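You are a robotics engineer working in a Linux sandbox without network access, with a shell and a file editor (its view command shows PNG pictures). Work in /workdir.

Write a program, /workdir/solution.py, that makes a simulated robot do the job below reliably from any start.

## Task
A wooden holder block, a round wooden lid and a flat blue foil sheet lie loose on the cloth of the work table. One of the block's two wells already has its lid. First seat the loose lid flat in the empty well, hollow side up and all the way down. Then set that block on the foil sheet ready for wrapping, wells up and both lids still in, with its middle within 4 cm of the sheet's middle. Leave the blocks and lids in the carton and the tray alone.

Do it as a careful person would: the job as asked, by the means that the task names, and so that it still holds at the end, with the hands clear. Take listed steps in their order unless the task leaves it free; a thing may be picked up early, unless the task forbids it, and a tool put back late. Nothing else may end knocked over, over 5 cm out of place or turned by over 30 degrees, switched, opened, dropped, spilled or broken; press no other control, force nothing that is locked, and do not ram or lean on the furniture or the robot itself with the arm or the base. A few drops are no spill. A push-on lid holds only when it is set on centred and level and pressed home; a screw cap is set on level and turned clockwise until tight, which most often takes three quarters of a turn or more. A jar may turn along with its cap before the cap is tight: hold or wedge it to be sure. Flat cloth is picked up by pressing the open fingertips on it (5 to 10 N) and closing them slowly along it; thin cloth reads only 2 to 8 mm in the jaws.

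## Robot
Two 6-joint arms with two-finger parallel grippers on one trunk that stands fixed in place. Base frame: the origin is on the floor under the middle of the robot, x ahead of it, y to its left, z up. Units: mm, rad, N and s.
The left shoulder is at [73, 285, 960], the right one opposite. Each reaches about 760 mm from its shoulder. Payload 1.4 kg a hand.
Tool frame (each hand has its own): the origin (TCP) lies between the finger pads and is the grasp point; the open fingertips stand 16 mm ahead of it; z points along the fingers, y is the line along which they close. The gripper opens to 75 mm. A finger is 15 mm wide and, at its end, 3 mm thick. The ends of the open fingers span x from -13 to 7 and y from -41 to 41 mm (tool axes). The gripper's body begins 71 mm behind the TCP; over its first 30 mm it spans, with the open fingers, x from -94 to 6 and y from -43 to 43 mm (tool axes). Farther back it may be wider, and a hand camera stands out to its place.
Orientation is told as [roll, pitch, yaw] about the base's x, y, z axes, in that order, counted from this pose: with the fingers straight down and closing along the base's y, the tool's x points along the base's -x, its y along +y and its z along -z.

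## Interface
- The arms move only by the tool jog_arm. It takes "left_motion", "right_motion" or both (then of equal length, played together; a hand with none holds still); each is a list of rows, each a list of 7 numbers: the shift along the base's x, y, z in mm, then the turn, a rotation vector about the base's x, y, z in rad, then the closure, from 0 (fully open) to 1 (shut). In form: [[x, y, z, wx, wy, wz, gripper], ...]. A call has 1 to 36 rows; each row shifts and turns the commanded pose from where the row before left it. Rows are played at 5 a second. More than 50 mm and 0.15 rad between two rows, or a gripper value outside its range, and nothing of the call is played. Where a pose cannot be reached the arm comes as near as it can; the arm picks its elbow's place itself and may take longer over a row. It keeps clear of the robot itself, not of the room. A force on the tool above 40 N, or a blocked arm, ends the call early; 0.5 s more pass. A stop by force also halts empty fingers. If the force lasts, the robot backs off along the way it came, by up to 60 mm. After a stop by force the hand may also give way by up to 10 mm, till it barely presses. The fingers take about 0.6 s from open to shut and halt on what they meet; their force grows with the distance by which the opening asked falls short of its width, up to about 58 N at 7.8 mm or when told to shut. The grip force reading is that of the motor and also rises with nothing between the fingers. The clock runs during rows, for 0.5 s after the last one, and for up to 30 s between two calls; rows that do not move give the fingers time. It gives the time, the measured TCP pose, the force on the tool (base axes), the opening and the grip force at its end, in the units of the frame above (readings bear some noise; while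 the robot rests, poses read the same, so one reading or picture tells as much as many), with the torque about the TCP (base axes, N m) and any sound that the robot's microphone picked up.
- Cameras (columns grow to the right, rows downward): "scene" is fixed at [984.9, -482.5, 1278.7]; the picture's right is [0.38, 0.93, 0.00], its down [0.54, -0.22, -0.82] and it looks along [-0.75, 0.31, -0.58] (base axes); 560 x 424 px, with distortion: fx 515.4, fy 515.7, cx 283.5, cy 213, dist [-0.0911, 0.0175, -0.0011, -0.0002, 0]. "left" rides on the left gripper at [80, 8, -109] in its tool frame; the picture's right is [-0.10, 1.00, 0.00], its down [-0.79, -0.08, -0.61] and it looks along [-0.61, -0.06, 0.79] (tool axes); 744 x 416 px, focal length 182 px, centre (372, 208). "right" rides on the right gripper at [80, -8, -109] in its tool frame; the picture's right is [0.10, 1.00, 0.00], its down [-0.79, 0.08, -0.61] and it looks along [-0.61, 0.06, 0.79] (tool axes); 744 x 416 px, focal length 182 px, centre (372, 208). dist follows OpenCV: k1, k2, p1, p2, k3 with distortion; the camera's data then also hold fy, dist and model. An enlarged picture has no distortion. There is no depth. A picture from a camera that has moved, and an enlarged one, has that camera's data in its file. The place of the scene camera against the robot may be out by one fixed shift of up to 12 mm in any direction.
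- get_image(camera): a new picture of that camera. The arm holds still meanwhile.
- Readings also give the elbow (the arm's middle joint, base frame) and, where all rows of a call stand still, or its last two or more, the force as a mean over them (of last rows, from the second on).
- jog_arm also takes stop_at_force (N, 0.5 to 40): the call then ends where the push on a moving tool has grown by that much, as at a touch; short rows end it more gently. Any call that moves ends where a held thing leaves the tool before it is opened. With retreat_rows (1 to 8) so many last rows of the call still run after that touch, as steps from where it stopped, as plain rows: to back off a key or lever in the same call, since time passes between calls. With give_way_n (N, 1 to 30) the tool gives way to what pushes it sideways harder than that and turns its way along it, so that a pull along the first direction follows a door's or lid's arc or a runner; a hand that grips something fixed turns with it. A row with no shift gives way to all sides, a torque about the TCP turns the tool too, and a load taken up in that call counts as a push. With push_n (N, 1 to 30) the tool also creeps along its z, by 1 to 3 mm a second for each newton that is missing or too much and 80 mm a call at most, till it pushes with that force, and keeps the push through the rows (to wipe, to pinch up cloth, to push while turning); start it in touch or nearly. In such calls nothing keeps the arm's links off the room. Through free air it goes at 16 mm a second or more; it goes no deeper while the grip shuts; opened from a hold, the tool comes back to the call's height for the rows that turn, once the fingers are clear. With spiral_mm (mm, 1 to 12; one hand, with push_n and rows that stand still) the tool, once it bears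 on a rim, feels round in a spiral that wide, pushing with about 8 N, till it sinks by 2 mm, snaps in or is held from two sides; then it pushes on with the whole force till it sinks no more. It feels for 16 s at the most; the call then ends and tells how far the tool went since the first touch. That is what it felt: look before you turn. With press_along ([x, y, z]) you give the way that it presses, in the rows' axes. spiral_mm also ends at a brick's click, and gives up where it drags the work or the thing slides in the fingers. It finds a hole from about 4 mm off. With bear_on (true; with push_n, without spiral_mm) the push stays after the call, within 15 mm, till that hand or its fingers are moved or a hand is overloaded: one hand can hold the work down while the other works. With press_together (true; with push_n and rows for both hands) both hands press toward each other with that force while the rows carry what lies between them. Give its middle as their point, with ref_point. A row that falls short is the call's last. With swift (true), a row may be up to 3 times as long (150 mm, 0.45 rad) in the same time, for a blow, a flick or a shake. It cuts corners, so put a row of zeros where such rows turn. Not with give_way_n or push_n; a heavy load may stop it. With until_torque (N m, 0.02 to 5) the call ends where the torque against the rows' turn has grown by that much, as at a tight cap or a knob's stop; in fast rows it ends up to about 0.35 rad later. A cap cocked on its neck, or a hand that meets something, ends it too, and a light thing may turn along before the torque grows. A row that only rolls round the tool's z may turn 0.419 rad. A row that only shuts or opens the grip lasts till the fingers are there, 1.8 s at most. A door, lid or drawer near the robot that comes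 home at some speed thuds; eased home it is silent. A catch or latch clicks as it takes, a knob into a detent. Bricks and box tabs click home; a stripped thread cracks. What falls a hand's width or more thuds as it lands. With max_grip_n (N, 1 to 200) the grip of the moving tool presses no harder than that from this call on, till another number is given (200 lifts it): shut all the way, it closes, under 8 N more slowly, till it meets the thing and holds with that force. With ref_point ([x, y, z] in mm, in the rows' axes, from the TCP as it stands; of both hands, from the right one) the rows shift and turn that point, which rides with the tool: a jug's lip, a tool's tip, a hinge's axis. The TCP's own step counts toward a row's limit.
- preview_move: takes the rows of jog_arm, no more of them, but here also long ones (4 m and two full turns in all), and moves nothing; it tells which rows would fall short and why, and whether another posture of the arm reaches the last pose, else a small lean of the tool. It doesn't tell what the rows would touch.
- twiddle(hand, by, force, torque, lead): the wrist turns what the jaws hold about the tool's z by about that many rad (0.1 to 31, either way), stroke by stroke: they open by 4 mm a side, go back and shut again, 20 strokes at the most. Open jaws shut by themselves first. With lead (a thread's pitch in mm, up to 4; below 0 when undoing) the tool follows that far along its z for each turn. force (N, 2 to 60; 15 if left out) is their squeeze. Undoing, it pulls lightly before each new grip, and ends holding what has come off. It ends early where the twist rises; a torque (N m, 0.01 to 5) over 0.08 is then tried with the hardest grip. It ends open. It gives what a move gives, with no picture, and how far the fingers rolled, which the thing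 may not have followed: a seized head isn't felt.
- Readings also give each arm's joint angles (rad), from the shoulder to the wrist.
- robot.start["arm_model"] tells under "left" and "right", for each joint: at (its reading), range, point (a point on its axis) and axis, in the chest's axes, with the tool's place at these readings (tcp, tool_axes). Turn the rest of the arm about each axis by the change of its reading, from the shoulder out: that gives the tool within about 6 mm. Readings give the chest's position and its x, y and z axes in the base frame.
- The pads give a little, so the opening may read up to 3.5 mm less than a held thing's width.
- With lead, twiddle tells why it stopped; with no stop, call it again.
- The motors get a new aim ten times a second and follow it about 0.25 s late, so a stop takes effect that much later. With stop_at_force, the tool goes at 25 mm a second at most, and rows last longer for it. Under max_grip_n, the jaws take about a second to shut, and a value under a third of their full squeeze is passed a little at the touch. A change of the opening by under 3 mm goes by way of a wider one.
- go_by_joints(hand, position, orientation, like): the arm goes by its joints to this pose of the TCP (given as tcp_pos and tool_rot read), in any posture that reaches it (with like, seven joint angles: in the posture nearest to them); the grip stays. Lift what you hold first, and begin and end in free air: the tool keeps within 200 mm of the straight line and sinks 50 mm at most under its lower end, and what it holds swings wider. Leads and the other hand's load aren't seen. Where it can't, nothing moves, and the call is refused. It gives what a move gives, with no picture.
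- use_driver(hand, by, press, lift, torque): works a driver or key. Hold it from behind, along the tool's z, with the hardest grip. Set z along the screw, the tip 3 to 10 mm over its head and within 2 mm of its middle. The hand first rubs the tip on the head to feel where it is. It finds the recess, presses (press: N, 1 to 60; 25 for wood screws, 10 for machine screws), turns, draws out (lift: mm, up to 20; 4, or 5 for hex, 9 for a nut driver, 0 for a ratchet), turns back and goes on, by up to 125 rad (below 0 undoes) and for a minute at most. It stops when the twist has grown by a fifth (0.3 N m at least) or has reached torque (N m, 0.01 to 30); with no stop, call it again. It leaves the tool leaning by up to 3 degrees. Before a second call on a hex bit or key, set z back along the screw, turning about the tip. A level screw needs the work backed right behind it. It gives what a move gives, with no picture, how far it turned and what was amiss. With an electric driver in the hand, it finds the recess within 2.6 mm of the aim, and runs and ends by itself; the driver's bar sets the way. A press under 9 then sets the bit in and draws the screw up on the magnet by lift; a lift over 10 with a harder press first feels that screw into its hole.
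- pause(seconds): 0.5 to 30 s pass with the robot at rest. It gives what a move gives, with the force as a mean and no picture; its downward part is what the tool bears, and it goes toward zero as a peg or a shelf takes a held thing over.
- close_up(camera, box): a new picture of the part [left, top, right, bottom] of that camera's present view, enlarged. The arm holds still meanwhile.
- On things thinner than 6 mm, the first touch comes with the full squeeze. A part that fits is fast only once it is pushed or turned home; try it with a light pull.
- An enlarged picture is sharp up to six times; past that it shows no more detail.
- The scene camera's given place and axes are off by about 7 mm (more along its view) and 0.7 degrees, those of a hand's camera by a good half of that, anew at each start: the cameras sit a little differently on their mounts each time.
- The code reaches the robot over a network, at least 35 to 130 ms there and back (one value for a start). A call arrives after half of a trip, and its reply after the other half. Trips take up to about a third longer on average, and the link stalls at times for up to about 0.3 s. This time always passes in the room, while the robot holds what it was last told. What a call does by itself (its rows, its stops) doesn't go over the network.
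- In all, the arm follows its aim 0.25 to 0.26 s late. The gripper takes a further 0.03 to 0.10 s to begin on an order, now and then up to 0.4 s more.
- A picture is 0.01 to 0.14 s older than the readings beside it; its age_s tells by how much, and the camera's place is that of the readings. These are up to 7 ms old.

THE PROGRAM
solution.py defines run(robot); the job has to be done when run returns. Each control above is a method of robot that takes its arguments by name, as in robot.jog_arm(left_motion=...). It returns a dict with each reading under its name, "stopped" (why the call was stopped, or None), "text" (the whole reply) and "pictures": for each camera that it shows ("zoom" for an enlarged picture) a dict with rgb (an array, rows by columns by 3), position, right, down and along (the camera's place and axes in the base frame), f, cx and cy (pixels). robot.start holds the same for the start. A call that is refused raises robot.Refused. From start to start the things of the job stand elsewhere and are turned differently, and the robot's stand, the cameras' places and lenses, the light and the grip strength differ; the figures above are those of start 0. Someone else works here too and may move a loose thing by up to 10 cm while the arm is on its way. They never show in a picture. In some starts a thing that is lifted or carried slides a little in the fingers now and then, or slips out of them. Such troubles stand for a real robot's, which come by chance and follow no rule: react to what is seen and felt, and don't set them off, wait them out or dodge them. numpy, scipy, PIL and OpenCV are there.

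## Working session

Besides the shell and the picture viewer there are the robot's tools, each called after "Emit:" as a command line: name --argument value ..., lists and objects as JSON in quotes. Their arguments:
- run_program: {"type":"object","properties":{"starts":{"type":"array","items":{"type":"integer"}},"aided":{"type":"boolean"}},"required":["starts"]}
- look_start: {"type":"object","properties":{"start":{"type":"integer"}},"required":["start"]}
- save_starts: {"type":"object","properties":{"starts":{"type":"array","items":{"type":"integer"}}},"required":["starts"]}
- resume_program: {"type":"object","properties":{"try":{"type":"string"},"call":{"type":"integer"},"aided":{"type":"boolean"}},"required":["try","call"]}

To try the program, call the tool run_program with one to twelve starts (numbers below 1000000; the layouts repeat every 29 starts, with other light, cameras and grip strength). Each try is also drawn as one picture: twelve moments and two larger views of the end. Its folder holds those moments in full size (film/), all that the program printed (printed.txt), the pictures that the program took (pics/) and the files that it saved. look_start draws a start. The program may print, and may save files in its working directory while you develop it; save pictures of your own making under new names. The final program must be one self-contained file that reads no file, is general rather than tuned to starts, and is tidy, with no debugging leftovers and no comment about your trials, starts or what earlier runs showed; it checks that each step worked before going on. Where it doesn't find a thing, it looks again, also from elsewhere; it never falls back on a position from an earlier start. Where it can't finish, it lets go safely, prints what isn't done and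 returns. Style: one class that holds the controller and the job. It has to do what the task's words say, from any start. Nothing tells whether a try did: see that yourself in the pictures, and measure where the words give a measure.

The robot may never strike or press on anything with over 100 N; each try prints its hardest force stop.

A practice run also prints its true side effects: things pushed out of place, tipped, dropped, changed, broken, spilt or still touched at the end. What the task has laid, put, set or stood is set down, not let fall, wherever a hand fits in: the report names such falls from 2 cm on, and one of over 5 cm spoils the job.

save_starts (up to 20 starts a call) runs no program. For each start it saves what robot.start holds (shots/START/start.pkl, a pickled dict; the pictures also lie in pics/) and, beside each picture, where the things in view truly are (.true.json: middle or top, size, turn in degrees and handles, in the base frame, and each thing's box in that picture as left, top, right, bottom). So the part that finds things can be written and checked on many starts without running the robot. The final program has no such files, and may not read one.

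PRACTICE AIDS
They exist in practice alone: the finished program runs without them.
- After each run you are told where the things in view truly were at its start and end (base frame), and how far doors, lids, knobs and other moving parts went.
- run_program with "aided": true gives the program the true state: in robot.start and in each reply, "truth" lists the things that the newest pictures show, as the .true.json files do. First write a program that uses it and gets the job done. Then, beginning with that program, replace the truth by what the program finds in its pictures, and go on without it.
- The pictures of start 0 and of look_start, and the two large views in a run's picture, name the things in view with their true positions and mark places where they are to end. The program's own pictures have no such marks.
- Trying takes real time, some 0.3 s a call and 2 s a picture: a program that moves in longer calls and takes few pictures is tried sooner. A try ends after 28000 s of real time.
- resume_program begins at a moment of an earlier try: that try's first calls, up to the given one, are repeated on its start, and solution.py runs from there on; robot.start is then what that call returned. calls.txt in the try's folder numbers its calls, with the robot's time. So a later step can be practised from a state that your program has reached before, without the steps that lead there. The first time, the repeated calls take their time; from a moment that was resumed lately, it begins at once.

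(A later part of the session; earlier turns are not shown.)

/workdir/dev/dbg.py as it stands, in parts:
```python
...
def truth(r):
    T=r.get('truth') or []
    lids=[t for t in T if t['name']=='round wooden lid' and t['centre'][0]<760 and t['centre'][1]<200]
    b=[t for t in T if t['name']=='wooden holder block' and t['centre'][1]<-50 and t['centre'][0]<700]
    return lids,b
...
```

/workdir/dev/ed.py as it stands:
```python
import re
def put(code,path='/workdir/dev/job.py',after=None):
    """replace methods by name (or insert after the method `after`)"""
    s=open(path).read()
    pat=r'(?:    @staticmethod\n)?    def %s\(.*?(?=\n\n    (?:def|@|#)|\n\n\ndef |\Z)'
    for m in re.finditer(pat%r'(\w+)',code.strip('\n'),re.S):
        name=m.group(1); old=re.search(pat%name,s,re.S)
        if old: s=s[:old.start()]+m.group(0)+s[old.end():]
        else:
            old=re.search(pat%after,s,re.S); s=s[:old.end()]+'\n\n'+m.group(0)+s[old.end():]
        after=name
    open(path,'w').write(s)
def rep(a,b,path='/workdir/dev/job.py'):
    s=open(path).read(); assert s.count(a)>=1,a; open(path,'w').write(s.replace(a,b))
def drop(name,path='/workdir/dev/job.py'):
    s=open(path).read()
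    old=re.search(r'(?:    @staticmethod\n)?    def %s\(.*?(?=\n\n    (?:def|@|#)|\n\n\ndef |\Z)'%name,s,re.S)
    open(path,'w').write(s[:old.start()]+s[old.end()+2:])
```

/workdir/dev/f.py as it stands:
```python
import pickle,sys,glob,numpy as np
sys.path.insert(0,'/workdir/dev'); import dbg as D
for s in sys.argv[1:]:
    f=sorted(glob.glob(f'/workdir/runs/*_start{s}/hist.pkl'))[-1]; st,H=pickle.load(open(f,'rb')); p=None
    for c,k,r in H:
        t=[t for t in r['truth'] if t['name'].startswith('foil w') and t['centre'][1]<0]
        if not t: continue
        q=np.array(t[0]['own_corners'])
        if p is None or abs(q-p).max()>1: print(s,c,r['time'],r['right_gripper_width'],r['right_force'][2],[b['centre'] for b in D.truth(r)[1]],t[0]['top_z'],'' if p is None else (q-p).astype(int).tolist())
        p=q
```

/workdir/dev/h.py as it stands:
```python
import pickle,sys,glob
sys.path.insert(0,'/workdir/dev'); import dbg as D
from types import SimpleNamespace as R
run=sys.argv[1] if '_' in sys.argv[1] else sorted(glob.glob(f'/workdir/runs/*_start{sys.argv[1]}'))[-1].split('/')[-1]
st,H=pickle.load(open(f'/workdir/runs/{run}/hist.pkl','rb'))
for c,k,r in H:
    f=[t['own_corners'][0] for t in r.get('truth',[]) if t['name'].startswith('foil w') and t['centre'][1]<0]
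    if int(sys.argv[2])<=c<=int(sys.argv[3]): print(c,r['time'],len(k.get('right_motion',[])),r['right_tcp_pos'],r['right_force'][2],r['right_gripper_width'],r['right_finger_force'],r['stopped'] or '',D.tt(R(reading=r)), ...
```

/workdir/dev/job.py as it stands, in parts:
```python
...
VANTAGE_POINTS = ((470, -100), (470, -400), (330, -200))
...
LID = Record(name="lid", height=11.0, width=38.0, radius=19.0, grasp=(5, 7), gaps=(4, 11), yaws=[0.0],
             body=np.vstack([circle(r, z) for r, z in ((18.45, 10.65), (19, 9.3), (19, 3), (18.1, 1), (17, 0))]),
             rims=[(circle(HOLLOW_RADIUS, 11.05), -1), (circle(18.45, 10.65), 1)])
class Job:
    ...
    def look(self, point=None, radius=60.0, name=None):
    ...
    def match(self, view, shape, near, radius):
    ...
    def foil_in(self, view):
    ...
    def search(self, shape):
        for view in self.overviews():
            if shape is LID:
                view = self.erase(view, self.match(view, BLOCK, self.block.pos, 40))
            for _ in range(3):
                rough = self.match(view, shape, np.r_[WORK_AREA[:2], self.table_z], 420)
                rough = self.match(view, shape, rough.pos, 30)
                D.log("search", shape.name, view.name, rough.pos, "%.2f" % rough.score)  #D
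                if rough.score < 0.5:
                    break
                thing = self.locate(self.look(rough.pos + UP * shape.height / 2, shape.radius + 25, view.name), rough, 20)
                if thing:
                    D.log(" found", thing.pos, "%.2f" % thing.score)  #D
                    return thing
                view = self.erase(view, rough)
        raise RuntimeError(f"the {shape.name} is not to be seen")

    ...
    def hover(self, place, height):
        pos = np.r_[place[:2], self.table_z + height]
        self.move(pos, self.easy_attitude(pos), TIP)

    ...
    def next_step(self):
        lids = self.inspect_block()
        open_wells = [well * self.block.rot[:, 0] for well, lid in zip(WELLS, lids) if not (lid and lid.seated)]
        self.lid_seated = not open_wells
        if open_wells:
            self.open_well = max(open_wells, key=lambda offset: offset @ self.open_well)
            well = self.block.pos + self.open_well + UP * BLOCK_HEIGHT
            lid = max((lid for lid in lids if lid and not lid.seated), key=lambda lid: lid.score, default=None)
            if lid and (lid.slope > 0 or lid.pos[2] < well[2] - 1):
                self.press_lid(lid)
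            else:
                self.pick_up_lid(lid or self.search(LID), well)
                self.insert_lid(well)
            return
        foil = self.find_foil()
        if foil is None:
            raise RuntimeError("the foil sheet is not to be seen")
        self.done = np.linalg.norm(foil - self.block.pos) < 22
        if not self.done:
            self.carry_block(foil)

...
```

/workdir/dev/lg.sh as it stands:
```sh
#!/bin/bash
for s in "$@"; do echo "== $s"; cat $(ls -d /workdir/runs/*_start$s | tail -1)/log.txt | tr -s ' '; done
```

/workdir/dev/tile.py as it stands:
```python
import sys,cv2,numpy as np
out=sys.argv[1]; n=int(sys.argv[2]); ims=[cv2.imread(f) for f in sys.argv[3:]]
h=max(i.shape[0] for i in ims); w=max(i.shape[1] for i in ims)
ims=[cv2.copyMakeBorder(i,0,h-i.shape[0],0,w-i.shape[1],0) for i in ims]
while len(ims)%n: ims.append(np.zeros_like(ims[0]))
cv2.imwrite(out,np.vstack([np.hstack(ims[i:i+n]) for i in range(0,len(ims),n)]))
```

```bash
cd /workdir && cat > dev/s2.py <<'E'
import pickle,sys,glob,re,numpy as np
sys.path.insert(0,'/workdir/dev'); import dbg as D
num=lambda s:np.array(re.search(r'\[(.*?)\]',s).group(1).split(),float)
for f in sorted(glob.glob('/workdir/runs/0[2-9]*/hist.pkl')):
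    if int(f.split('/')[-2][:3])<int(sys.argv[1]): continue
    st,H=pickle.load(open(f,'rb')); L=open(f.replace('hist.pkl','log.txt')).read().split('\n')
    if not any(l.startswith('Done') for l in L) or not st.get('truth'): continue
    b=[l for l in L if re.match(r'c\d+ block',l)]; fo=[l for l in L if re.match(r'c\d+ foil',l)][-1]
    c=int(fo.split()[0][1:]); b=[l for l in b if int(l.split()[0][1:])<=c][-1]
    r=[r for cc,k,r in H if cc<=c][-1]
    t=[t for t in r['truth'] if t['name'].startswith('foil w') and t['centre'][1]<0]
    if not t: continue
    tb=np.array(D.truth(r)[1][0]['centre'])[:2]; tf=np.array(t[0]['centre'])[:2]
    print(f.split('/')[-2],fo.split()[2],'err',(num(fo)-num(b)[:2])-(tf-tb),'true',tb-tf,np.round(st['pictures']['scene']['position']))
E
python3 dev/s2.py 34
```

```text
034_start11 scene err [ 3.5 -4.3] true [ 3. -8.] [1213.   27. 1315.]
034_start13 scene err [-4.  7.] true [-1.  9.] [1067.  398. 1341.]
034_start17 scene err [ 3.3 -2.6] true [ 3. -4.] [ 373. -634. 1537.]
034_start24 scene err [3.6 8.5] true [10.  3.] [ 953. -119. 1227.]
035_start0 scene err [ 4.4 10.5] true [10.  8.] [ 985. -482. 1279.]
035_start101 scene err [1.7 9.4] true [ 4. 11.] [ 767. -558. 1462.]
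035_start21 scene err [3.2 4. ] true [12.  0.] [ 826.   88. 1304.]
035_start22 scene err [7.5 4.2] true [5. 2.] [1008. -249. 1328.]
035_start27 scene err [-3.5  8.6] true [6. 7.] [1050. -283. 1258.]
035_start9 scene err [2.  2.3] true [8. 0.] [ 956. -295. 1307.]
036_start25 scene err [4.  7.5] true [9. 6.] [  96. -591. 1475.]
037_start27 scene err [-2.3  9.3] true [10.  8.] [1050. -283. 1258.]
038_start14 scene err [2.7 9.6] true [4. 9.] [1006. -471. 1336.]
038_start16 scene err [ 1.8 18.2] true [17. 10.] [ 323.  557. 1559.]
038_start20 scene err [4.9 9.1] true [11.  8.] [ 640.  574. 1488.]
038_start25 scene err [4.2 7.4] true [7. 9.] [  96. -591. 1475.]
039_start0 scene err [-3.3 11.1] true [10.  7.] [ 985. -482. 1279.]
039_start13 scene err [-16.9  -0.3] true [-1. 13.] [1067.  398. 1341.]
039_start2 scene err [1.4 3.9] true [1. 8.] [ 767.  113. 1341.]
039_start28 scene err [3.5 6. ] true [4. 2.] [ 606.  237. 1414.]
039_start6 scene err [ 2.  -2.1] true [12. -6.] [1203.  101. 1349.]
040_start1 scene err [8.9 8. ] true [10.  1.] [1419.  220. 1501.]
040_start3 scene err [2.8 0.4] true [-1.  0.] [ 958.  135. 1542.]
040_start4 scene err [0.6 2.7] true [4. 7.] [1028.  -55. 1291.]
040_start5 scene err [ 0.1 -0.9] true [ 1. -2.] [1167.   31. 1331.]
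040_start7 right err [1.1 1.9] true [11. -1.] [ 701. -580. 1348.]
041_start1 scene err [13.4 14.2] true [12.  7.] [1419.  220. 1501.]
041_start11 scene err [-0.9  2.8] true [0. 2.] [1213.   27. 1315.]
041_start22 scene err [14.   1.4] true [ 7. -1.] [1008. -249. 1328.]
041_start24 scene err [8.5 4.2] true [7. 7.] [ 953. -119. 1227.]
041_start6 scene err [-11.3   5.7] true [-8.  1.] [1203.  101. 1349.]
```

```bash
cd /workdir && cat > dev/e12.py <<'E'
from ed import *
put('''
    def overviews(self, *cameras):
        for name in cameras:
            yield self.look(name=name)
        if not self.load:
            for place in VANTAGE_POINTS:
                self.hover(np.array(place), 220)
                for name in cameras:
                    yield self.look(name=name)

    def find_foil(self):
        for view in self.overviews(self.hand.name, "scene"):
            middle = self.foil_in(view)
            if middle is not None:
                return middle
        return None
''')
rep("for view in self.overviews():\n            if shape is LID","for view in self.overviews(\"scene\", self.hand.name):\n            if shape is LID")
rep("np.linalg.norm(foil - self.block.pos) < 22","np.linalg.norm(foil - self.block.pos) < 20")
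E
PYTHONPATH=dev python3 dev/e12.py; cp dev/job.py solution.py
```

```text
(no output)
```

Emit:
run_program --starts '[16,40,41,42,43,44]' --aided true

```text
start 16: the program ran to its end; ended at 84 s after 98 calls; force stops 0; side effects: none; picture: runs/042_start16/film.png
truly, at the start (base frame, mm): round wooden lid middle [554.0, -8.0, 725.0], turned 150.0 degrees; block top [515.0, -229.0, 735.0], turned -90.0 degrees; wooden holder block middle [515.0, -250.0, 736.0], turned -90.0 degrees; foil wrapping sheet middle [465.0, -440.0, 721.0], its own corners [[380.0, -355.0, 720.0], [391.0, -531.0, 722.0], [549.0, -525.0, 720.0], [540.0, -346.0, 720.0]], 100% lying open; round wooden lid middle [515.0, -272.0, 740.0], turned -90.0 degrees; long unfinished wooden box middle [695.0, 450.0, 749.0], turned -90.0 degrees; foil wrapping sheet middle [460.0, 700.0, 721.0], its own corners [[388.0, 795.0, 721.0], [374.0, 616.0, 720.0], [534.0, 605.0, 720.0], [545.0, 783.0, 721.0]], 100% lying open; wooden holder block middle [685.0, 225.0, 741.0], turned -82.0 degrees; square unfinished wooden box middle [778.0, 408.0, 806.0], turned -90.0 degrees; low unfinished wooden box middle [774.0, 508.0, 806.0], turned -90.0 degrees; square unfinished wooden box middle [778.0, 408.0, 751.0], turned -90.0 degrees; low unfinished wooden box middle [774.0, 508.0, 751.0], turned -90.0 degrees; wooden holder block middle [774.0, 265.0, 741.0], turned -179.0 degrees
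truly, at the end (base frame, mm): round wooden lid middle [466.0, -418.0, 741.0], turned 135.0 degrees; block top [466.0, -418.0, 735.0], turned -90.0 degrees; wooden holder block middle [466.0, -440.0, 737.0], turned -90.0 degrees; foil wrapping sheet middle [465.0, -440.0, 721.0], its own corners [[381.0, -355.0, 720.0], [391.0, -532.0, 721.0], [550.0, -526.0, 720.0], [540.0, -346.0, 720.0]], 100% lying open; round wooden lid middle [466.0, -461.0, 741.0], turned -90.0 degrees; tape strip middle [636.0, -535.0, 786.0], turned -91.0 degrees
truly, parts that move: tape roll turns from 0 (shut) to 360 (open) degrees: 0 at the start, 0 to 0 on the way, 0 at the end; gift box lid turns from 0 (shut) to 100 (open) degrees: -0 at the start, -0 to -0 on the way, -0 at the end; near storage box clip turns from 0 (shut) to 70 (open) degrees: 0 at the start, 0 to 0 on the way, 0 at the end
Done: both lids are seated and the block stands in the middle of the f calls 98 t 83.9

start 40: the program ran to its end; ended at 108 s after 121 calls; force stops 0; side effects: foil was pushed out of place; picture: runs/042_start40/film.png
truly, at the start (base frame, mm): round wooden lid middle [552.0, -72.0, 725.0], turned 51.0 degrees; block top [565.0, -279.0, 735.0], turned -90.0 degrees; wooden holder block middle [565.0, -300.0, 736.0], turned -90.0 degrees; foil wrapping sheet middle [515.0, -490.0, 721.0], its own corners [[430.0, -405.0, 720.0], [441.0, -581.0, 722.0], [599.0, -575.0, 720.0], [590.0, -396.0, 720.0]], 100% lying open; foil wrapping sheet middle [510.0, 650.0, 721.0], its own corners [[438.0, 745.0, 721.0], [425.0, 566.0, 720.0], [584.0, 555.0, 720.0], [595.0, 733.0, 721.0]], 100% lying open; round wooden lid middle [565.0, -322.0, 740.0], turned -90.0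 degrees; wooden holder block middle [735.0, 175.0, 741.0], turned -82.0 degrees; square unfinished wooden box middle [828.0, 358.0, 806.0], turned -90.0 degrees; low unfinished wooden box middle [824.0, 458.0, 806.0], turned -90.0 degrees
truly, at the end (base frame, mm): round wooden lid middle [503.0, -528.0, 741.0], turned 30.0 degrees; block top [504.0, -528.0, 735.0], turned -91.0 degrees; wooden holder block middle [503.0, -549.0, 737.0], turned -91.0 degrees; foil wrapping sheet middle [504.0, -552.0, 721.0], its own corners [[427.0, -460.0, 720.0], [423.0, -638.0, 721.0], [582.0, -642.0, 720.0], [585.0, -463.0, 720.0]], 100% lying open; round wooden lid middle [503.0, -571.0, 741.0], turned -91.0 degrees
truly, parts that move: tape roll turns from 0 (shut) to 360 (open) degrees: 0 at the start, 0 to 0 on the way, 0 at the end; gift box lid turns from 0 (shut) to 100 (open) degrees: -0 at the start, -0 to -0 on the way, -0 at the end; near storage box clip turns from 0 (shut) to 70 (open) degrees: 0 at the start, 0 to 0 on the way, 0 at the end
Setback: the place is out of reach|Done: both lids are seated and the block stands in the middle of the f calls 121 t 108.3

start 41: the program ran to its end; ended at 93 s after 104 calls; force stops 0; side effects: none; picture: runs/042_start41/film.png
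truly, at the start (base frame, mm): round wooden lid middle [341.0, -72.0, 725.0], turned -13.0 degrees; block top [465.0, -229.0, 735.0], turned -90.0 degrees; wooden holder block middle [465.0, -250.0, 736.0], turned -90.0 degrees; foil wrapping sheet middle [415.0, -440.0, 721.0], its own corners [[330.0, -355.0, 720.0], [341.0, -531.0, 722.0], [499.0, -525.0, 720.0], [490.0, -346.0, 720.0]], 100% lying open; long unfinished wooden box middle [645.0, 450.0, 749.0], turned -90.0 degrees; wooden holder block middle [635.0, 225.0, 741.0], turned -82.0 degrees; round wooden lid middle [465.0, -272.0, 740.0], turned -90.0 degrees; square unfinished wooden box middle [728.0, 408.0, 806.0], turned -90.0 degrees; low unfinished wooden box middle [724.0, 508.0, 806.0], turned -90.0 degrees; square unfinished wooden box middle [728.0, 408.0, 751.0], turned -90.0 degrees; wooden holder block middle [724.0, 265.0, 741.0], turned -179.0 degrees; low unfinished wooden box middle [724.0, 508.0, 751.0], turned -90.0 degrees; foil wrapping sheet middle [410.0, 700.0, 721.0], its own corners [[338.0, 795.0, 721.0], [325.0, 616.0, 720.0], [484.0, 605.0, 720.0], [495.0, 783.0, 721.0]], 100% lying open; wooden holder block middle [707.0, 143.0, 761.0], turned -167.0 degrees; tape strip middle [586.0, -535.0, 786.0], turned -91.0 degrees; unfinished wooden box middle [802.0, 507.0, 823.0], turned -90.0 degrees
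truly, at the end (base frame, mm): round wooden lid middle [425.0, -419.0, 741.0], turned -40.0 degrees; block top [425.0, -420.0, 735.0], turned -90.0 degrees; wooden holder block middle [425.0, -442.0, 737.0], turned -90.0 degrees; foil wrapping sheet middle [416.0, -440.0, 721.0], its own corners [[331.0, -355.0, 720.0], [342.0, -532.0, 729.0], [501.0, -525.0, 720.0], [490.0, -346.0, 720.0]], 100% lying open; round wooden lid middle [425.0, -463.0, 741.0], turned -92.0 degrees; tape strip middle [586.0, -535.0, 786.0], turned -91.0 degrees; wooden holder block middle [635.0, 225.0, 741.0], turned -82.0 degrees; tape strip middle [585.0, -586.0, 786.0], turned -91.0 degrees; long unfinished wooden box middle [645.0, 450.0, 749.0], turned -90.0 degrees
truly, parts that move: tape roll turns from 0 (shut) to 360 (open) degrees: 0 at the start, 0 to 0 on the way, 0 at the end; gift box lid turns from 0 (shut) to 100 (open) degrees: -0 at the start, -0 to -0 on the way, -0 at the end
Setback: stopped in row 9 (right hand): the held thing left the tool; |Done: both lids are seated and the block stands in the middle of the f calls 104 t 93.0

start 42: the program ran to its end; ended at 87 s after 94 calls; force stops 0; side effects: none; picture: runs/042_start42/film.png
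truly, at the start (base frame, mm): round wooden lid middle [467.0, -25.0, 725.0], turned -64.0 degrees; block top [565.0, -179.0, 735.0], turned -90.0 degrees; wooden holder block middle [565.0, -200.0, 736.0], turned -90.0 degrees; foil wrapping sheet middle [515.0, -390.0, 721.0], its own corners [[430.0, -305.0, 720.0], [441.0, -481.0, 722.0], [599.0, -475.0, 720.0], [590.0, -296.0, 720.0]], 100% lying open; round wooden lid middle [565.0, -222.0, 740.0], turned -90.0 degrees; foil wrapping sheet middle [510.0, 750.0, 721.0], its own corners [[438.0, 845.0, 721.0], [424.0, 666.0, 720.0], [584.0, 655.0, 720.0], [595.0, 833.0, 721.0]], 100% lying open
truly, at the end (base frame, mm): round wooden lid middle [514.0, -368.0, 741.0], turned -82.0 degrees; block top [514.0, -369.0, 735.0], turned -93.0 degrees; wooden holder block middle [513.0, -390.0, 737.0], turned -93.0 degrees; foil wrapping sheet middle [515.0, -390.0, 721.0], its own corners [[431.0, -305.0, 720.0], [441.0, -482.0, 721.0], [600.0, -475.0, 720.0], [590.0, -296.0, 720.0]], 100% lying open; round wooden lid middle [512.0, -412.0, 741.0], turned -92.0 degrees
truly, parts that move: tape roll turns from 0 (shut) to 360 (open) degrees: 0 at the start, 0 to 0 on the way, 0 at the end; gift box lid turns from 0 (shut) to 100 (open) degrees: -0 at the start, -0 to -0 on the way, -0 at the end; near storage box clip turns from 0 (shut) to 70 (open) degrees: 0 at the start, 0 to 0 on the way, 0 at the end
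Done: both lids are seated and the block stands in the middle of the f calls 94 t 86.9

start 43: the program ran to its end; ended at 75 s after 80 calls; force stops 0; side effects: none; picture: runs/042_start43/film.png
truly, at the start (base frame, mm): round wooden lid middle [554.0, 18.0, 725.0], turned -14.0 degrees; block top [565.0, -179.0, 735.0], turned -90.0 degrees; wooden holder block middle [565.0, -200.0, 736.0], turned -90.0 degrees; foil wrapping sheet middle [515.0, -390.0, 721.0], its own corners [[430.0, -305.0, 720.0], [441.0, -481.0, 722.0], [599.0, -475.0, 720.0], [590.0, -296.0, 720.0]], 100% lying open; round wooden lid middle [565.0, -222.0, 740.0], turned -90.0 degrees; tape strip middle [686.0, -485.0, 786.0], turned -91.0 degrees
truly, at the end (base frame, mm): round wooden lid middle [515.0, -360.0, 741.0], turned -35.0 degrees; block top [515.0, -359.0, 735.0], turned -91.0 degrees; wooden holder block middle [514.0, -380.0, 737.0], turned -91.0 degrees; foil wrapping sheet middle [515.0, -390.0, 721.0], its own corners [[430.0, -305.0, 720.0], [441.0, -482.0, 721.0], [600.0, -475.0, 720.0], [590.0, -296.0, 720.0]], 100% lying open; round wooden lid middle [514.0, -402.0, 741.0], turned -91.0 degrees
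truly, parts that move: tape roll turns from 0 (shut) to 360 (open) degrees: 0 at the start, 0 to 0 on the way, 0 at the end; gift box lid turns from 0 (shut) to 100 (open) degrees: -0 at the start, -0 to -0 on the way, -0 at the end
Done: both lids are seated and the block stands in the middle of the f calls 80 t 75.2

start 44: the program ran to its end; ended at 84 s after 92 calls; force stops 0; side effects: none; picture: runs/042_start44/film.png
truly, at the start (base frame, mm): round wooden lid middle [452.0, -179.0, 725.0], turned -106.0 degrees; block top [515.0, -179.0, 735.0], turned -90.0 degrees; wooden holder block middle [515.0, -200.0, 736.0], turned -90.0 degrees; foil wrapping sheet middle [465.0, -390.0, 721.0], its own corners [[380.0, -305.0, 720.0], [391.0, -481.0, 722.0], [549.0, -475.0, 720.0], [540.0, -296.0, 720.0]], 100% lying open; round wooden lid middle [515.0, -222.0, 740.0], turned -90.0 degrees; tape strip middle [636.0, -485.0, 786.0], turned -91.0 degrees; tape strip middle [636.0, -536.0, 786.0], turned -91.0 degrees; tape roll middle [710.0, -511.0, 782.0], turned to 0.0 degrees (shut 0.0, open 360.0)
truly, at the end (base frame, mm): round wooden lid middle [468.0, -360.0, 741.0], turned -112.0 degrees; block top [468.0, -360.0, 735.0], turned -92.0 degrees; wooden holder block middle [467.0, -381.0, 737.0], turned -92.0 degrees; foil wrapping sheet middle [465.0, -390.0, 721.0], its own corners [[381.0, -305.0, 720.0], [391.0, -482.0, 721.0], [550.0, -475.0, 720.0], [540.0, -296.0, 720.0]], 100% lying open; round wooden lid middle [467.0, -404.0, 741.0], turned -90.0 degrees; tape strip middle [636.0, -485.0, 786.0], turned -91.0 degrees; tape strip middle [636.0, -536.0, 786.0], turned -91.0 degrees
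truly, parts that move: tape roll turns from 0 (shut) to 360 (open) degrees: 0 at the start, 0 to 0 on the way, 0 at the end; gift box lid turns from 0 (shut) to 100 (open) degrees: -0 at the start, -0 to -0 on the way, -0 at the end; near storage box clip turns from 0 (shut) to 70 (open) degrees: 0 at the start, 0 to 0 on the way, 0 at the end
Done: both lids are seated and the block stands in the middle of the f calls 92 t 83.9
```

```bash
cd /workdir && python3 dev/f.py 40 41; dev/lg.sh 40 | cut -c1-150 | grep -v "open \|lid?" | sed -n '/pinch tilt/,$p' | grep -v miss; python3 dev/s2.py 42; grep -h "foil " runs/042_*/log.txt | grep -v Done | tr -s ' ' | tr '\n' ';'
```

```text
40 1 2.0 74.9 0.3 [[565.0, -300.0, 736.0]] 727.0 
40 64 57.5 2.6 -0.8 [[519.0, -493.0, 758.0]] 726.0 [[-5, -56, 0], [-17, -57, 0], [-16, -67, 0], [-5, -67, 0]]
41 1 2.0 75.0 0.3 [[465.0, -250.0, 736.0]] 727.0 
41 60 53.0 0.0 -0.2 [[453.0, -312.0, 737.0]] 733.0 [[0, -1, 0], [2, 0, 11], [2, 0, 0], [0, 0, 0]]
41 61 53.8 0.0 0.4 [[453.0, -312.0, 737.0]] 729.0 [[0, 0, 0], [-1, -1, -4], [0, 0, 0], [0, 0, 0]]
c45 pinch tilt 0.20
c61 load [13.6 -0.1 46.1] [0.3 0. ] 0.90 2.6
c61 pinched [-0.3 0.1 32.7] lid[565, -280, 741]t0 ock[564, -301, 737]t0 T0
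c63 load [13.6 -0.2 46.1] [0.9 0. ] 0.90 2.6
c64 over [ 521.7 -492. 741.3] lid[520, -472, 762]t4 ock[519, -493, 758]t4 T4
c65 foil right [ 511.3 -547.5] [143. 188.1]
c66 foil scene [ 510. -550.] [164. 180.]
c67 load [12.2 -1.1 46.4] [-3.1 2.4] 0.89 2.6
Setback: the place is out of reach
c67 lid[520, -472, 762]t4 ock[519, -493, 758]t4 T4
c70 down 6.6 2.3 [ 524.6 -493.1 725.3] [-0.4, 0.1, 0.2] lid[522, -473, 745]t4 ock[521, -494, 742]t4 T4
c71 down 3.2 -1.7 [ 524.8 -493.4 721.9] [-2.9, 1.3, 0.1] lid[522, -473, 743]t4 ock[522, -494, 739]t4 T4
c72 down 2.9 -3.4 [ 525.1 -493.7 721.6] [-0.9, 0.2, 1.4] lid[523, -473, 742]t4 ock[522, -494, 739]t4 T4
c73 down 1.9 -4.8 [ 527.2 -495. 720.6] [-1.8, 1.0, 1.3] lid[525, -474, 742]t4 ock[524, -495, 738]t4 T4
c74 down 1.8 -6.0 [ 527.8 -494.8 720.5] [-1.4, 0.3, 1.4] lid[525, -474, 742]t4 ock[525, -495, 738]t4 T4
c75 down 1.8 -7.2 [ 529.9 -495.7 720.5] [-0.6, 0.0, 2.5] lid[527, -475, 742]t4 ock[527, -496, 738]t4 T4
c76 down 1.7 -8.4 [ 530.2 -495.9 720.4] [0.8, 0.1, 3.1] lid[527, -475, 742]t4 ock[527, -496, 738]t4 T4
c81 search block scene [ 530. -496. 718.9] 0.89
c82 found [ 528.6 -497.3 715.5] 0.98
c85 block [ 529.4 -493.4 717.5] [-0.1 -0. ] 0.94 seen [ 528.6 -497.3 715.5] lid[528, -475, 741]t0 ock[527, -496, 737]t0 T0
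c86 foil right [ 506.3 -548.1] [155.1 180.8]
c86 pinch tilt 0.25
c102 load [ 9.1 -0.1 42.4] [0.4 0.1] 0.86 2.6
c102 pinched [-5. 0.4 28. ] lid[528, -476, 741]t0 ock[528, -497, 737]t0 T0
c104 load [ 9.2 -0.1 42.4] [ 0.9 -0. ] 0.85 2.6
c105 over [ 508.1 -547.3 737. ] lid[505, -529, 758]t0 ock[505, -550, 754]t0 T0
c106 foil right [ 505.5 -547.4] [153.3 180. ]
c107 load [ 9.3 -0. 42.1] [0.1 0.4] 0.85 2.6
c109 down 3.5 1.5 [ 505.6 -546.7 722.8] [-1.7, 1.2, 0.6] lid[504, -529, 743]t0 ock[504, -550, 739]t0 T0
c110 down 1.2 -0.5 [ 504.9 -546.5 720.5] [-2.2, 1.9, 0.1] lid[503, -528, 741]t0 ock[503, -549, 737]t0 T0
c112 set lid[503, -528, 741]t0 ock[503, -549, 737]t0 T0
c117 block [ 505.5 -545.4 718.6] [-0. -0.1] 0.92 seen [ 504.9 -546.5 720.5] lid[503, -528, 741]t0 ock[503, -549, 737]t0 T0
c118 foil right [ 506.2 -546.8] [155.5 182.1]
Done: both lids are seated and the block stands in the middle of the foil sheet.
042_start16 right err [-0.1 -8. ] true [1. 0.] [ 323.  557. 1559.]
042_start40 right err [-0.3  1.6] true [-1.  3.] [1066. -336. 1479.]
042_start41 scene err [ 6.5 -0.8] true [ 9. -2.] [1189.  459. 1601.]
042_start42 right err [0.8 1.7] true [-2.  0.] [ 985.  444. 1407.]
042_start43 right err [1.  1.8] true [-1. 10.] [ 987. -732. 1688.]
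042_start44 right err [10.1 -1.4] true [2. 9.] [ 918. -135. 1339.]
c58 foil right [ 491.3 -433. ] [ 91.5 175.7];c59 foil scene [ 475. -440.] [167.7 189. ];c79 foil right [ 467. -450.] [158. 180.];c82 foil right [ 468. -450.] [160. 180.];c95 foil right [ 466. -458.] [156. 196.];c44 foil right [ 549.2 -488.1] [ 90.3 177.7];c45 foil scene [ 518.4 -489.9] [165.2 180.6];c65 foil right [ 511.3 -547.5] [143. 188.1];c66 foil scene [ 510. -550.] [164. 180.];c86 foil right [ 506.3 -548.1] [155.1 180.8];c106 foil right [ 505.5 -547.4] [153.3 180. ];c118 foil right [ 506.2 -546.8] [155.5 182.1];c44 foil right [ 449.8 -438. ] [ 93.4 182.3];c45 foil scene [ 423.1 -438.4] [154.4 181.2];c69 foil right [ 431.6 -436.4] [129.4 179.5];c70 foil scene [ 421.1 -436.6] [154.7 181.6];c86 foil right [ 411.2 -436.9] [155. 180.7];c100 foil right [ 414.7 -448.2] [158.4 205.5];c101 foil scene [ 420.1 -436.1] [158.9 180.3];c52 foil right [ 570.5 -370.7] [ 65.3 189.6];c53 foil scene [ 542.8 -373.9] [120.1 180.5];c56 foil scene [ 522.5 -380.2] [161.4 191. ];c76 foil right [ 515.8 -396.1] [154.7 182.3];c79 foil right [ 517.4 -396.3] [155.4 182.4];c91 foil right [ 518. -394.] [156. 180.];c45 foil right [ 562. -379.5] [ 76.8 177.8];c46 foil scene [ 518.7 -384.3] [160.6 180.8];c66 foil right [ 516.2 -392.9] [155.1 182.6];c77 foil right [ 517.4 -390.9] [159.3 180. ];c57 foil right [ 515. -378.1] [ 76.1 190.4];c58 foil scene [ 467.9 -385.6] [160.5 179.4];c76 foil right [ 467.3 -393.4] [157.4 180.8];c89 foil right [ 477. -397.] [178. 182.];
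```

View /workdir/runs/042_start40/film.png

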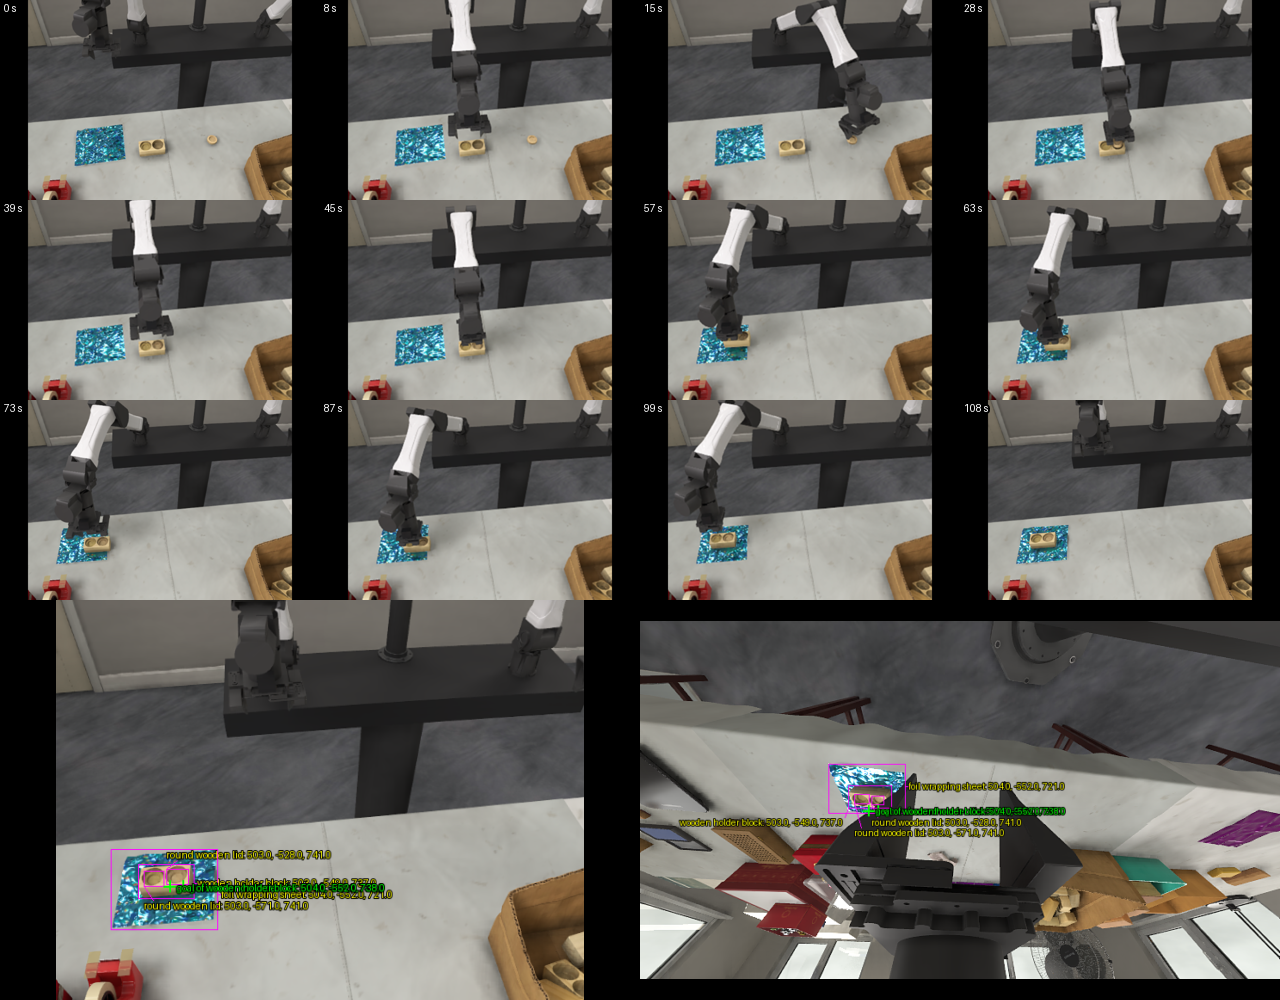

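```bash
cd /workdir && python3 dev/h.py 40 58 64 | cut -c1-260; dev/lg.sh 40 | cut -c1-150 | sed -n '/pinch tilt/,/pinched/p' | head -14; cat > dev/s3.py <<'E'
import pickle,sys,glob,re,numpy as np
sys.path.insert(0,'/workdir/dev'); import dbg as D
for f in sorted(glob.glob('/workdir/runs/0[3-9]*/hist.pkl')):
    if int(f.split('/')[-2][:3])<int(sys.argv[1]): continue
    st,H=pickle.load(open(f,'rb')); L=open(f.replace('hist.pkl','log.txt')).read().split('\n')
    if not st.get('truth'): continue
    R={c:r for c,k,r in H}; out=[]
    for l in [l for l in L if ' pinched' in l][:2]:
        c=int(l.split()[0][1:])
        out.append((re.search(r'\[(.*?)\]',l).group(1).split(),[int(D.truth(r)[1][0]['centre'][2]-736.3) for cc,k,r in H if c<cc<c+6 and 'right_motion' in k]))
    print(f.split('/')[-2],str(out).replace("'",""))
E
python3 dev/s3.py 34; python3 dev/tile.py dev/m.png 2 runs/042_start40/o059_block.jpg runs/042_start40/o061_load.jpg runs/042_start40/o063_load.jpg runs/042_start40/o102_load.jpg
```

```text
58 51.1 4 [572.3, -303.0, 762.1] -0.9 13.0 0.1  lid[567, -280, 740]t0 ock[566, -300, 736]t0 T0 [430.0, -405.0, 720.0]
60 52.7 1 [574.4, -302.6, 766.6] 0.2 2.6 29.1  lid[565, -280, 741]t0 ock[564, -301, 737]t0 T0 [430.0, -405.0, 720.0]
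62 54.4 4 [573.3, -303.4, 778.3] -2.5 2.6 29.3  lid[561, -280, 751]t1 ock[560, -301, 747]t1 T1 [430.0, -405.0, 720.0]
64 57.5 12 [524.6, -491.3, 789.3] -0.8 2.6 29.2  lid[520, -472, 762]t4 ock[519, -493, 758]t4 T4 [425.0, -461.0, 720.0]
c45 pinch tilt 0.20
c48 miss [ 7.6 0.4 -21.4] 0.91
c50 miss [-3.2 0.5 -8.8] 0.93
c52 miss [-2.5 1.2 -4. ] 0.88
c54 miss [1. 1.1 2.4] 0.85
c55 miss [ 1. 1.1 -5.6] 0.84
c57 miss [3.5 1.1 0.3] 0.82
c59 miss [-0.6 0.9 0.3] 0.84
c61 load [13.6 -0.1 46.1] [0.3 0. ] 0.90 2.6
c61 pinched [-0.3 0.1 32.7] lid[565, -280, 741]t0 ock[564, -301, 737]t0 T0
c86 pinch tilt 0.25
c89 miss [ -1.7 1. -33.9] 1.00
c91 miss [ -0.9 -0.4 -11. ] 0.94
c93 miss [-3.1 -0.2 -7.6] 0.94
034_start11 [([-5.9, 0.3, 27.3], [9, 19])]
034_start13 [([-7.1, 0.8, 27.6], [12, 17])]
034_start17 [([-6.8, -0.3, 28.2], [13, 15])]
034_start24 [([-6.1, -0.3, 28.4], [13, 17])]
035_start0 [([-7.1, -0.2, 27.8], [10, 13])]
035_start101 [([-5.8, 0., 27.6], [9, 0, 0, 0]), ([-6.2, -0.1, 27.8], [11, 10])]
035_start21 [([-5.7, 0.4, 28.], [14, 15])]
035_start22 [([-4.6, 0., 31.7], [7, 13])]
035_start27 [([-6.6, 0.5, 27.3], [11, 18])]
035_start9 [([-7.3, 0.8, 28.], [12, 0, 0, 0]), ([-6.5, 0.7, 28.], [14, 15])]
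036_start25 [([-5.3, 0.2, 27.7], [9, 14])]
037_start14 []
037_start20 []
037_start27 [([-6.1, 0.2, 27.5], [9, 15])]
038_start14 [([-5.3, 0., 28.9], [11, 0, 0, 0]), ([-6.4, -0., 27.7], [10, 11])]
038_start16 [([-6.9, 0.5, 27.5], [10, 15])]
038_start20 [([-6.8, -0., 27.8], [11, 16])]
038_start25 [([-5.2, 0.3, 28.1], [8, 15])]
039_start0 [([-5.5, 0., 27.9], [12, 14, 4]), ([-4.4, 3., 28.3], [5, 14])]
039_start13 [([-5.4, -0.1, 27.8], [11, 12, 1]), ([-5.9, -1.7, 27.1], [10, 21])]
039_start2 [([-6.5, -0.1, 27.7], [12, 12, 3]), ([-5.8, -2.7, 27.6], [7, 13])]
039_start28 [([-5.8, 0.2, 27.2], [0, 0, 0, 0, 0]), ([-7.2, -0., 27.6], [7, 13])]
039_start6 [([-5.4, 0.3, 27.7], [5, 12, 4]), ([-5.7, 0.6, 28.2], [12, 17])]
040_start1 [([-5.6, 0., 28.1], [15, 17])]
040_start3 [([-5.8, 0.6, 28.5], [10, 0, 0, 0]), ([-7.4, 0.5, 27.7], [11, 13])]
040_start4 [([-5.5, 0.3, 28.8], [14, 13])]
040_start5 [([-7., -0., 27.7], [13, 21])]
040_start7 [([-6., 0.4, 28.4], [15, 15])]
041_start1 [([-5.8, 0., 27.5], [11, 15]), ([-7.4, -0.1, 27.], [15, 13])]
041_start11 [([-5.7, 0.6, 27.6], [4, 19]), ([-7.7, 0.5, 26.7], [4, 11])]
041_start22 [([-6.2, -0., 27.3], [9, 15]), ([-6.1, 0.1, 28.9], [10, 13])]
041_start24 [([-6.9, -0.4, 27.6], [12, 17]), ([-5.3, -0.2, 28.], [12, 13])]
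041_start6 [([-5.8, -0.3, 27.6], [9, 0, 0, 0]), ([-6.2, -0.3, 27.8], [13, 21])]
042_start16 [([-5.9, 0.4, 28.2], [10, 12])]
042_start40 [([-0.3, 0.1, 32.7], [10, 21]), ([-5., 0.4, 28.], [9, 17])]
042_start41 [([-6.7, 0.2, 27.7], [14, 0, 0, 0]), ([-6.7, 0., 27.8], [15, 17])]
042_start42 [([-6.6, 1.1, 27.4], [9, 14])]
042_start43 [([-6.9, -0., 27.5], [11, 13])]
042_start44 [([-6.3, 0.6, 27.8], [10, 13])]
```

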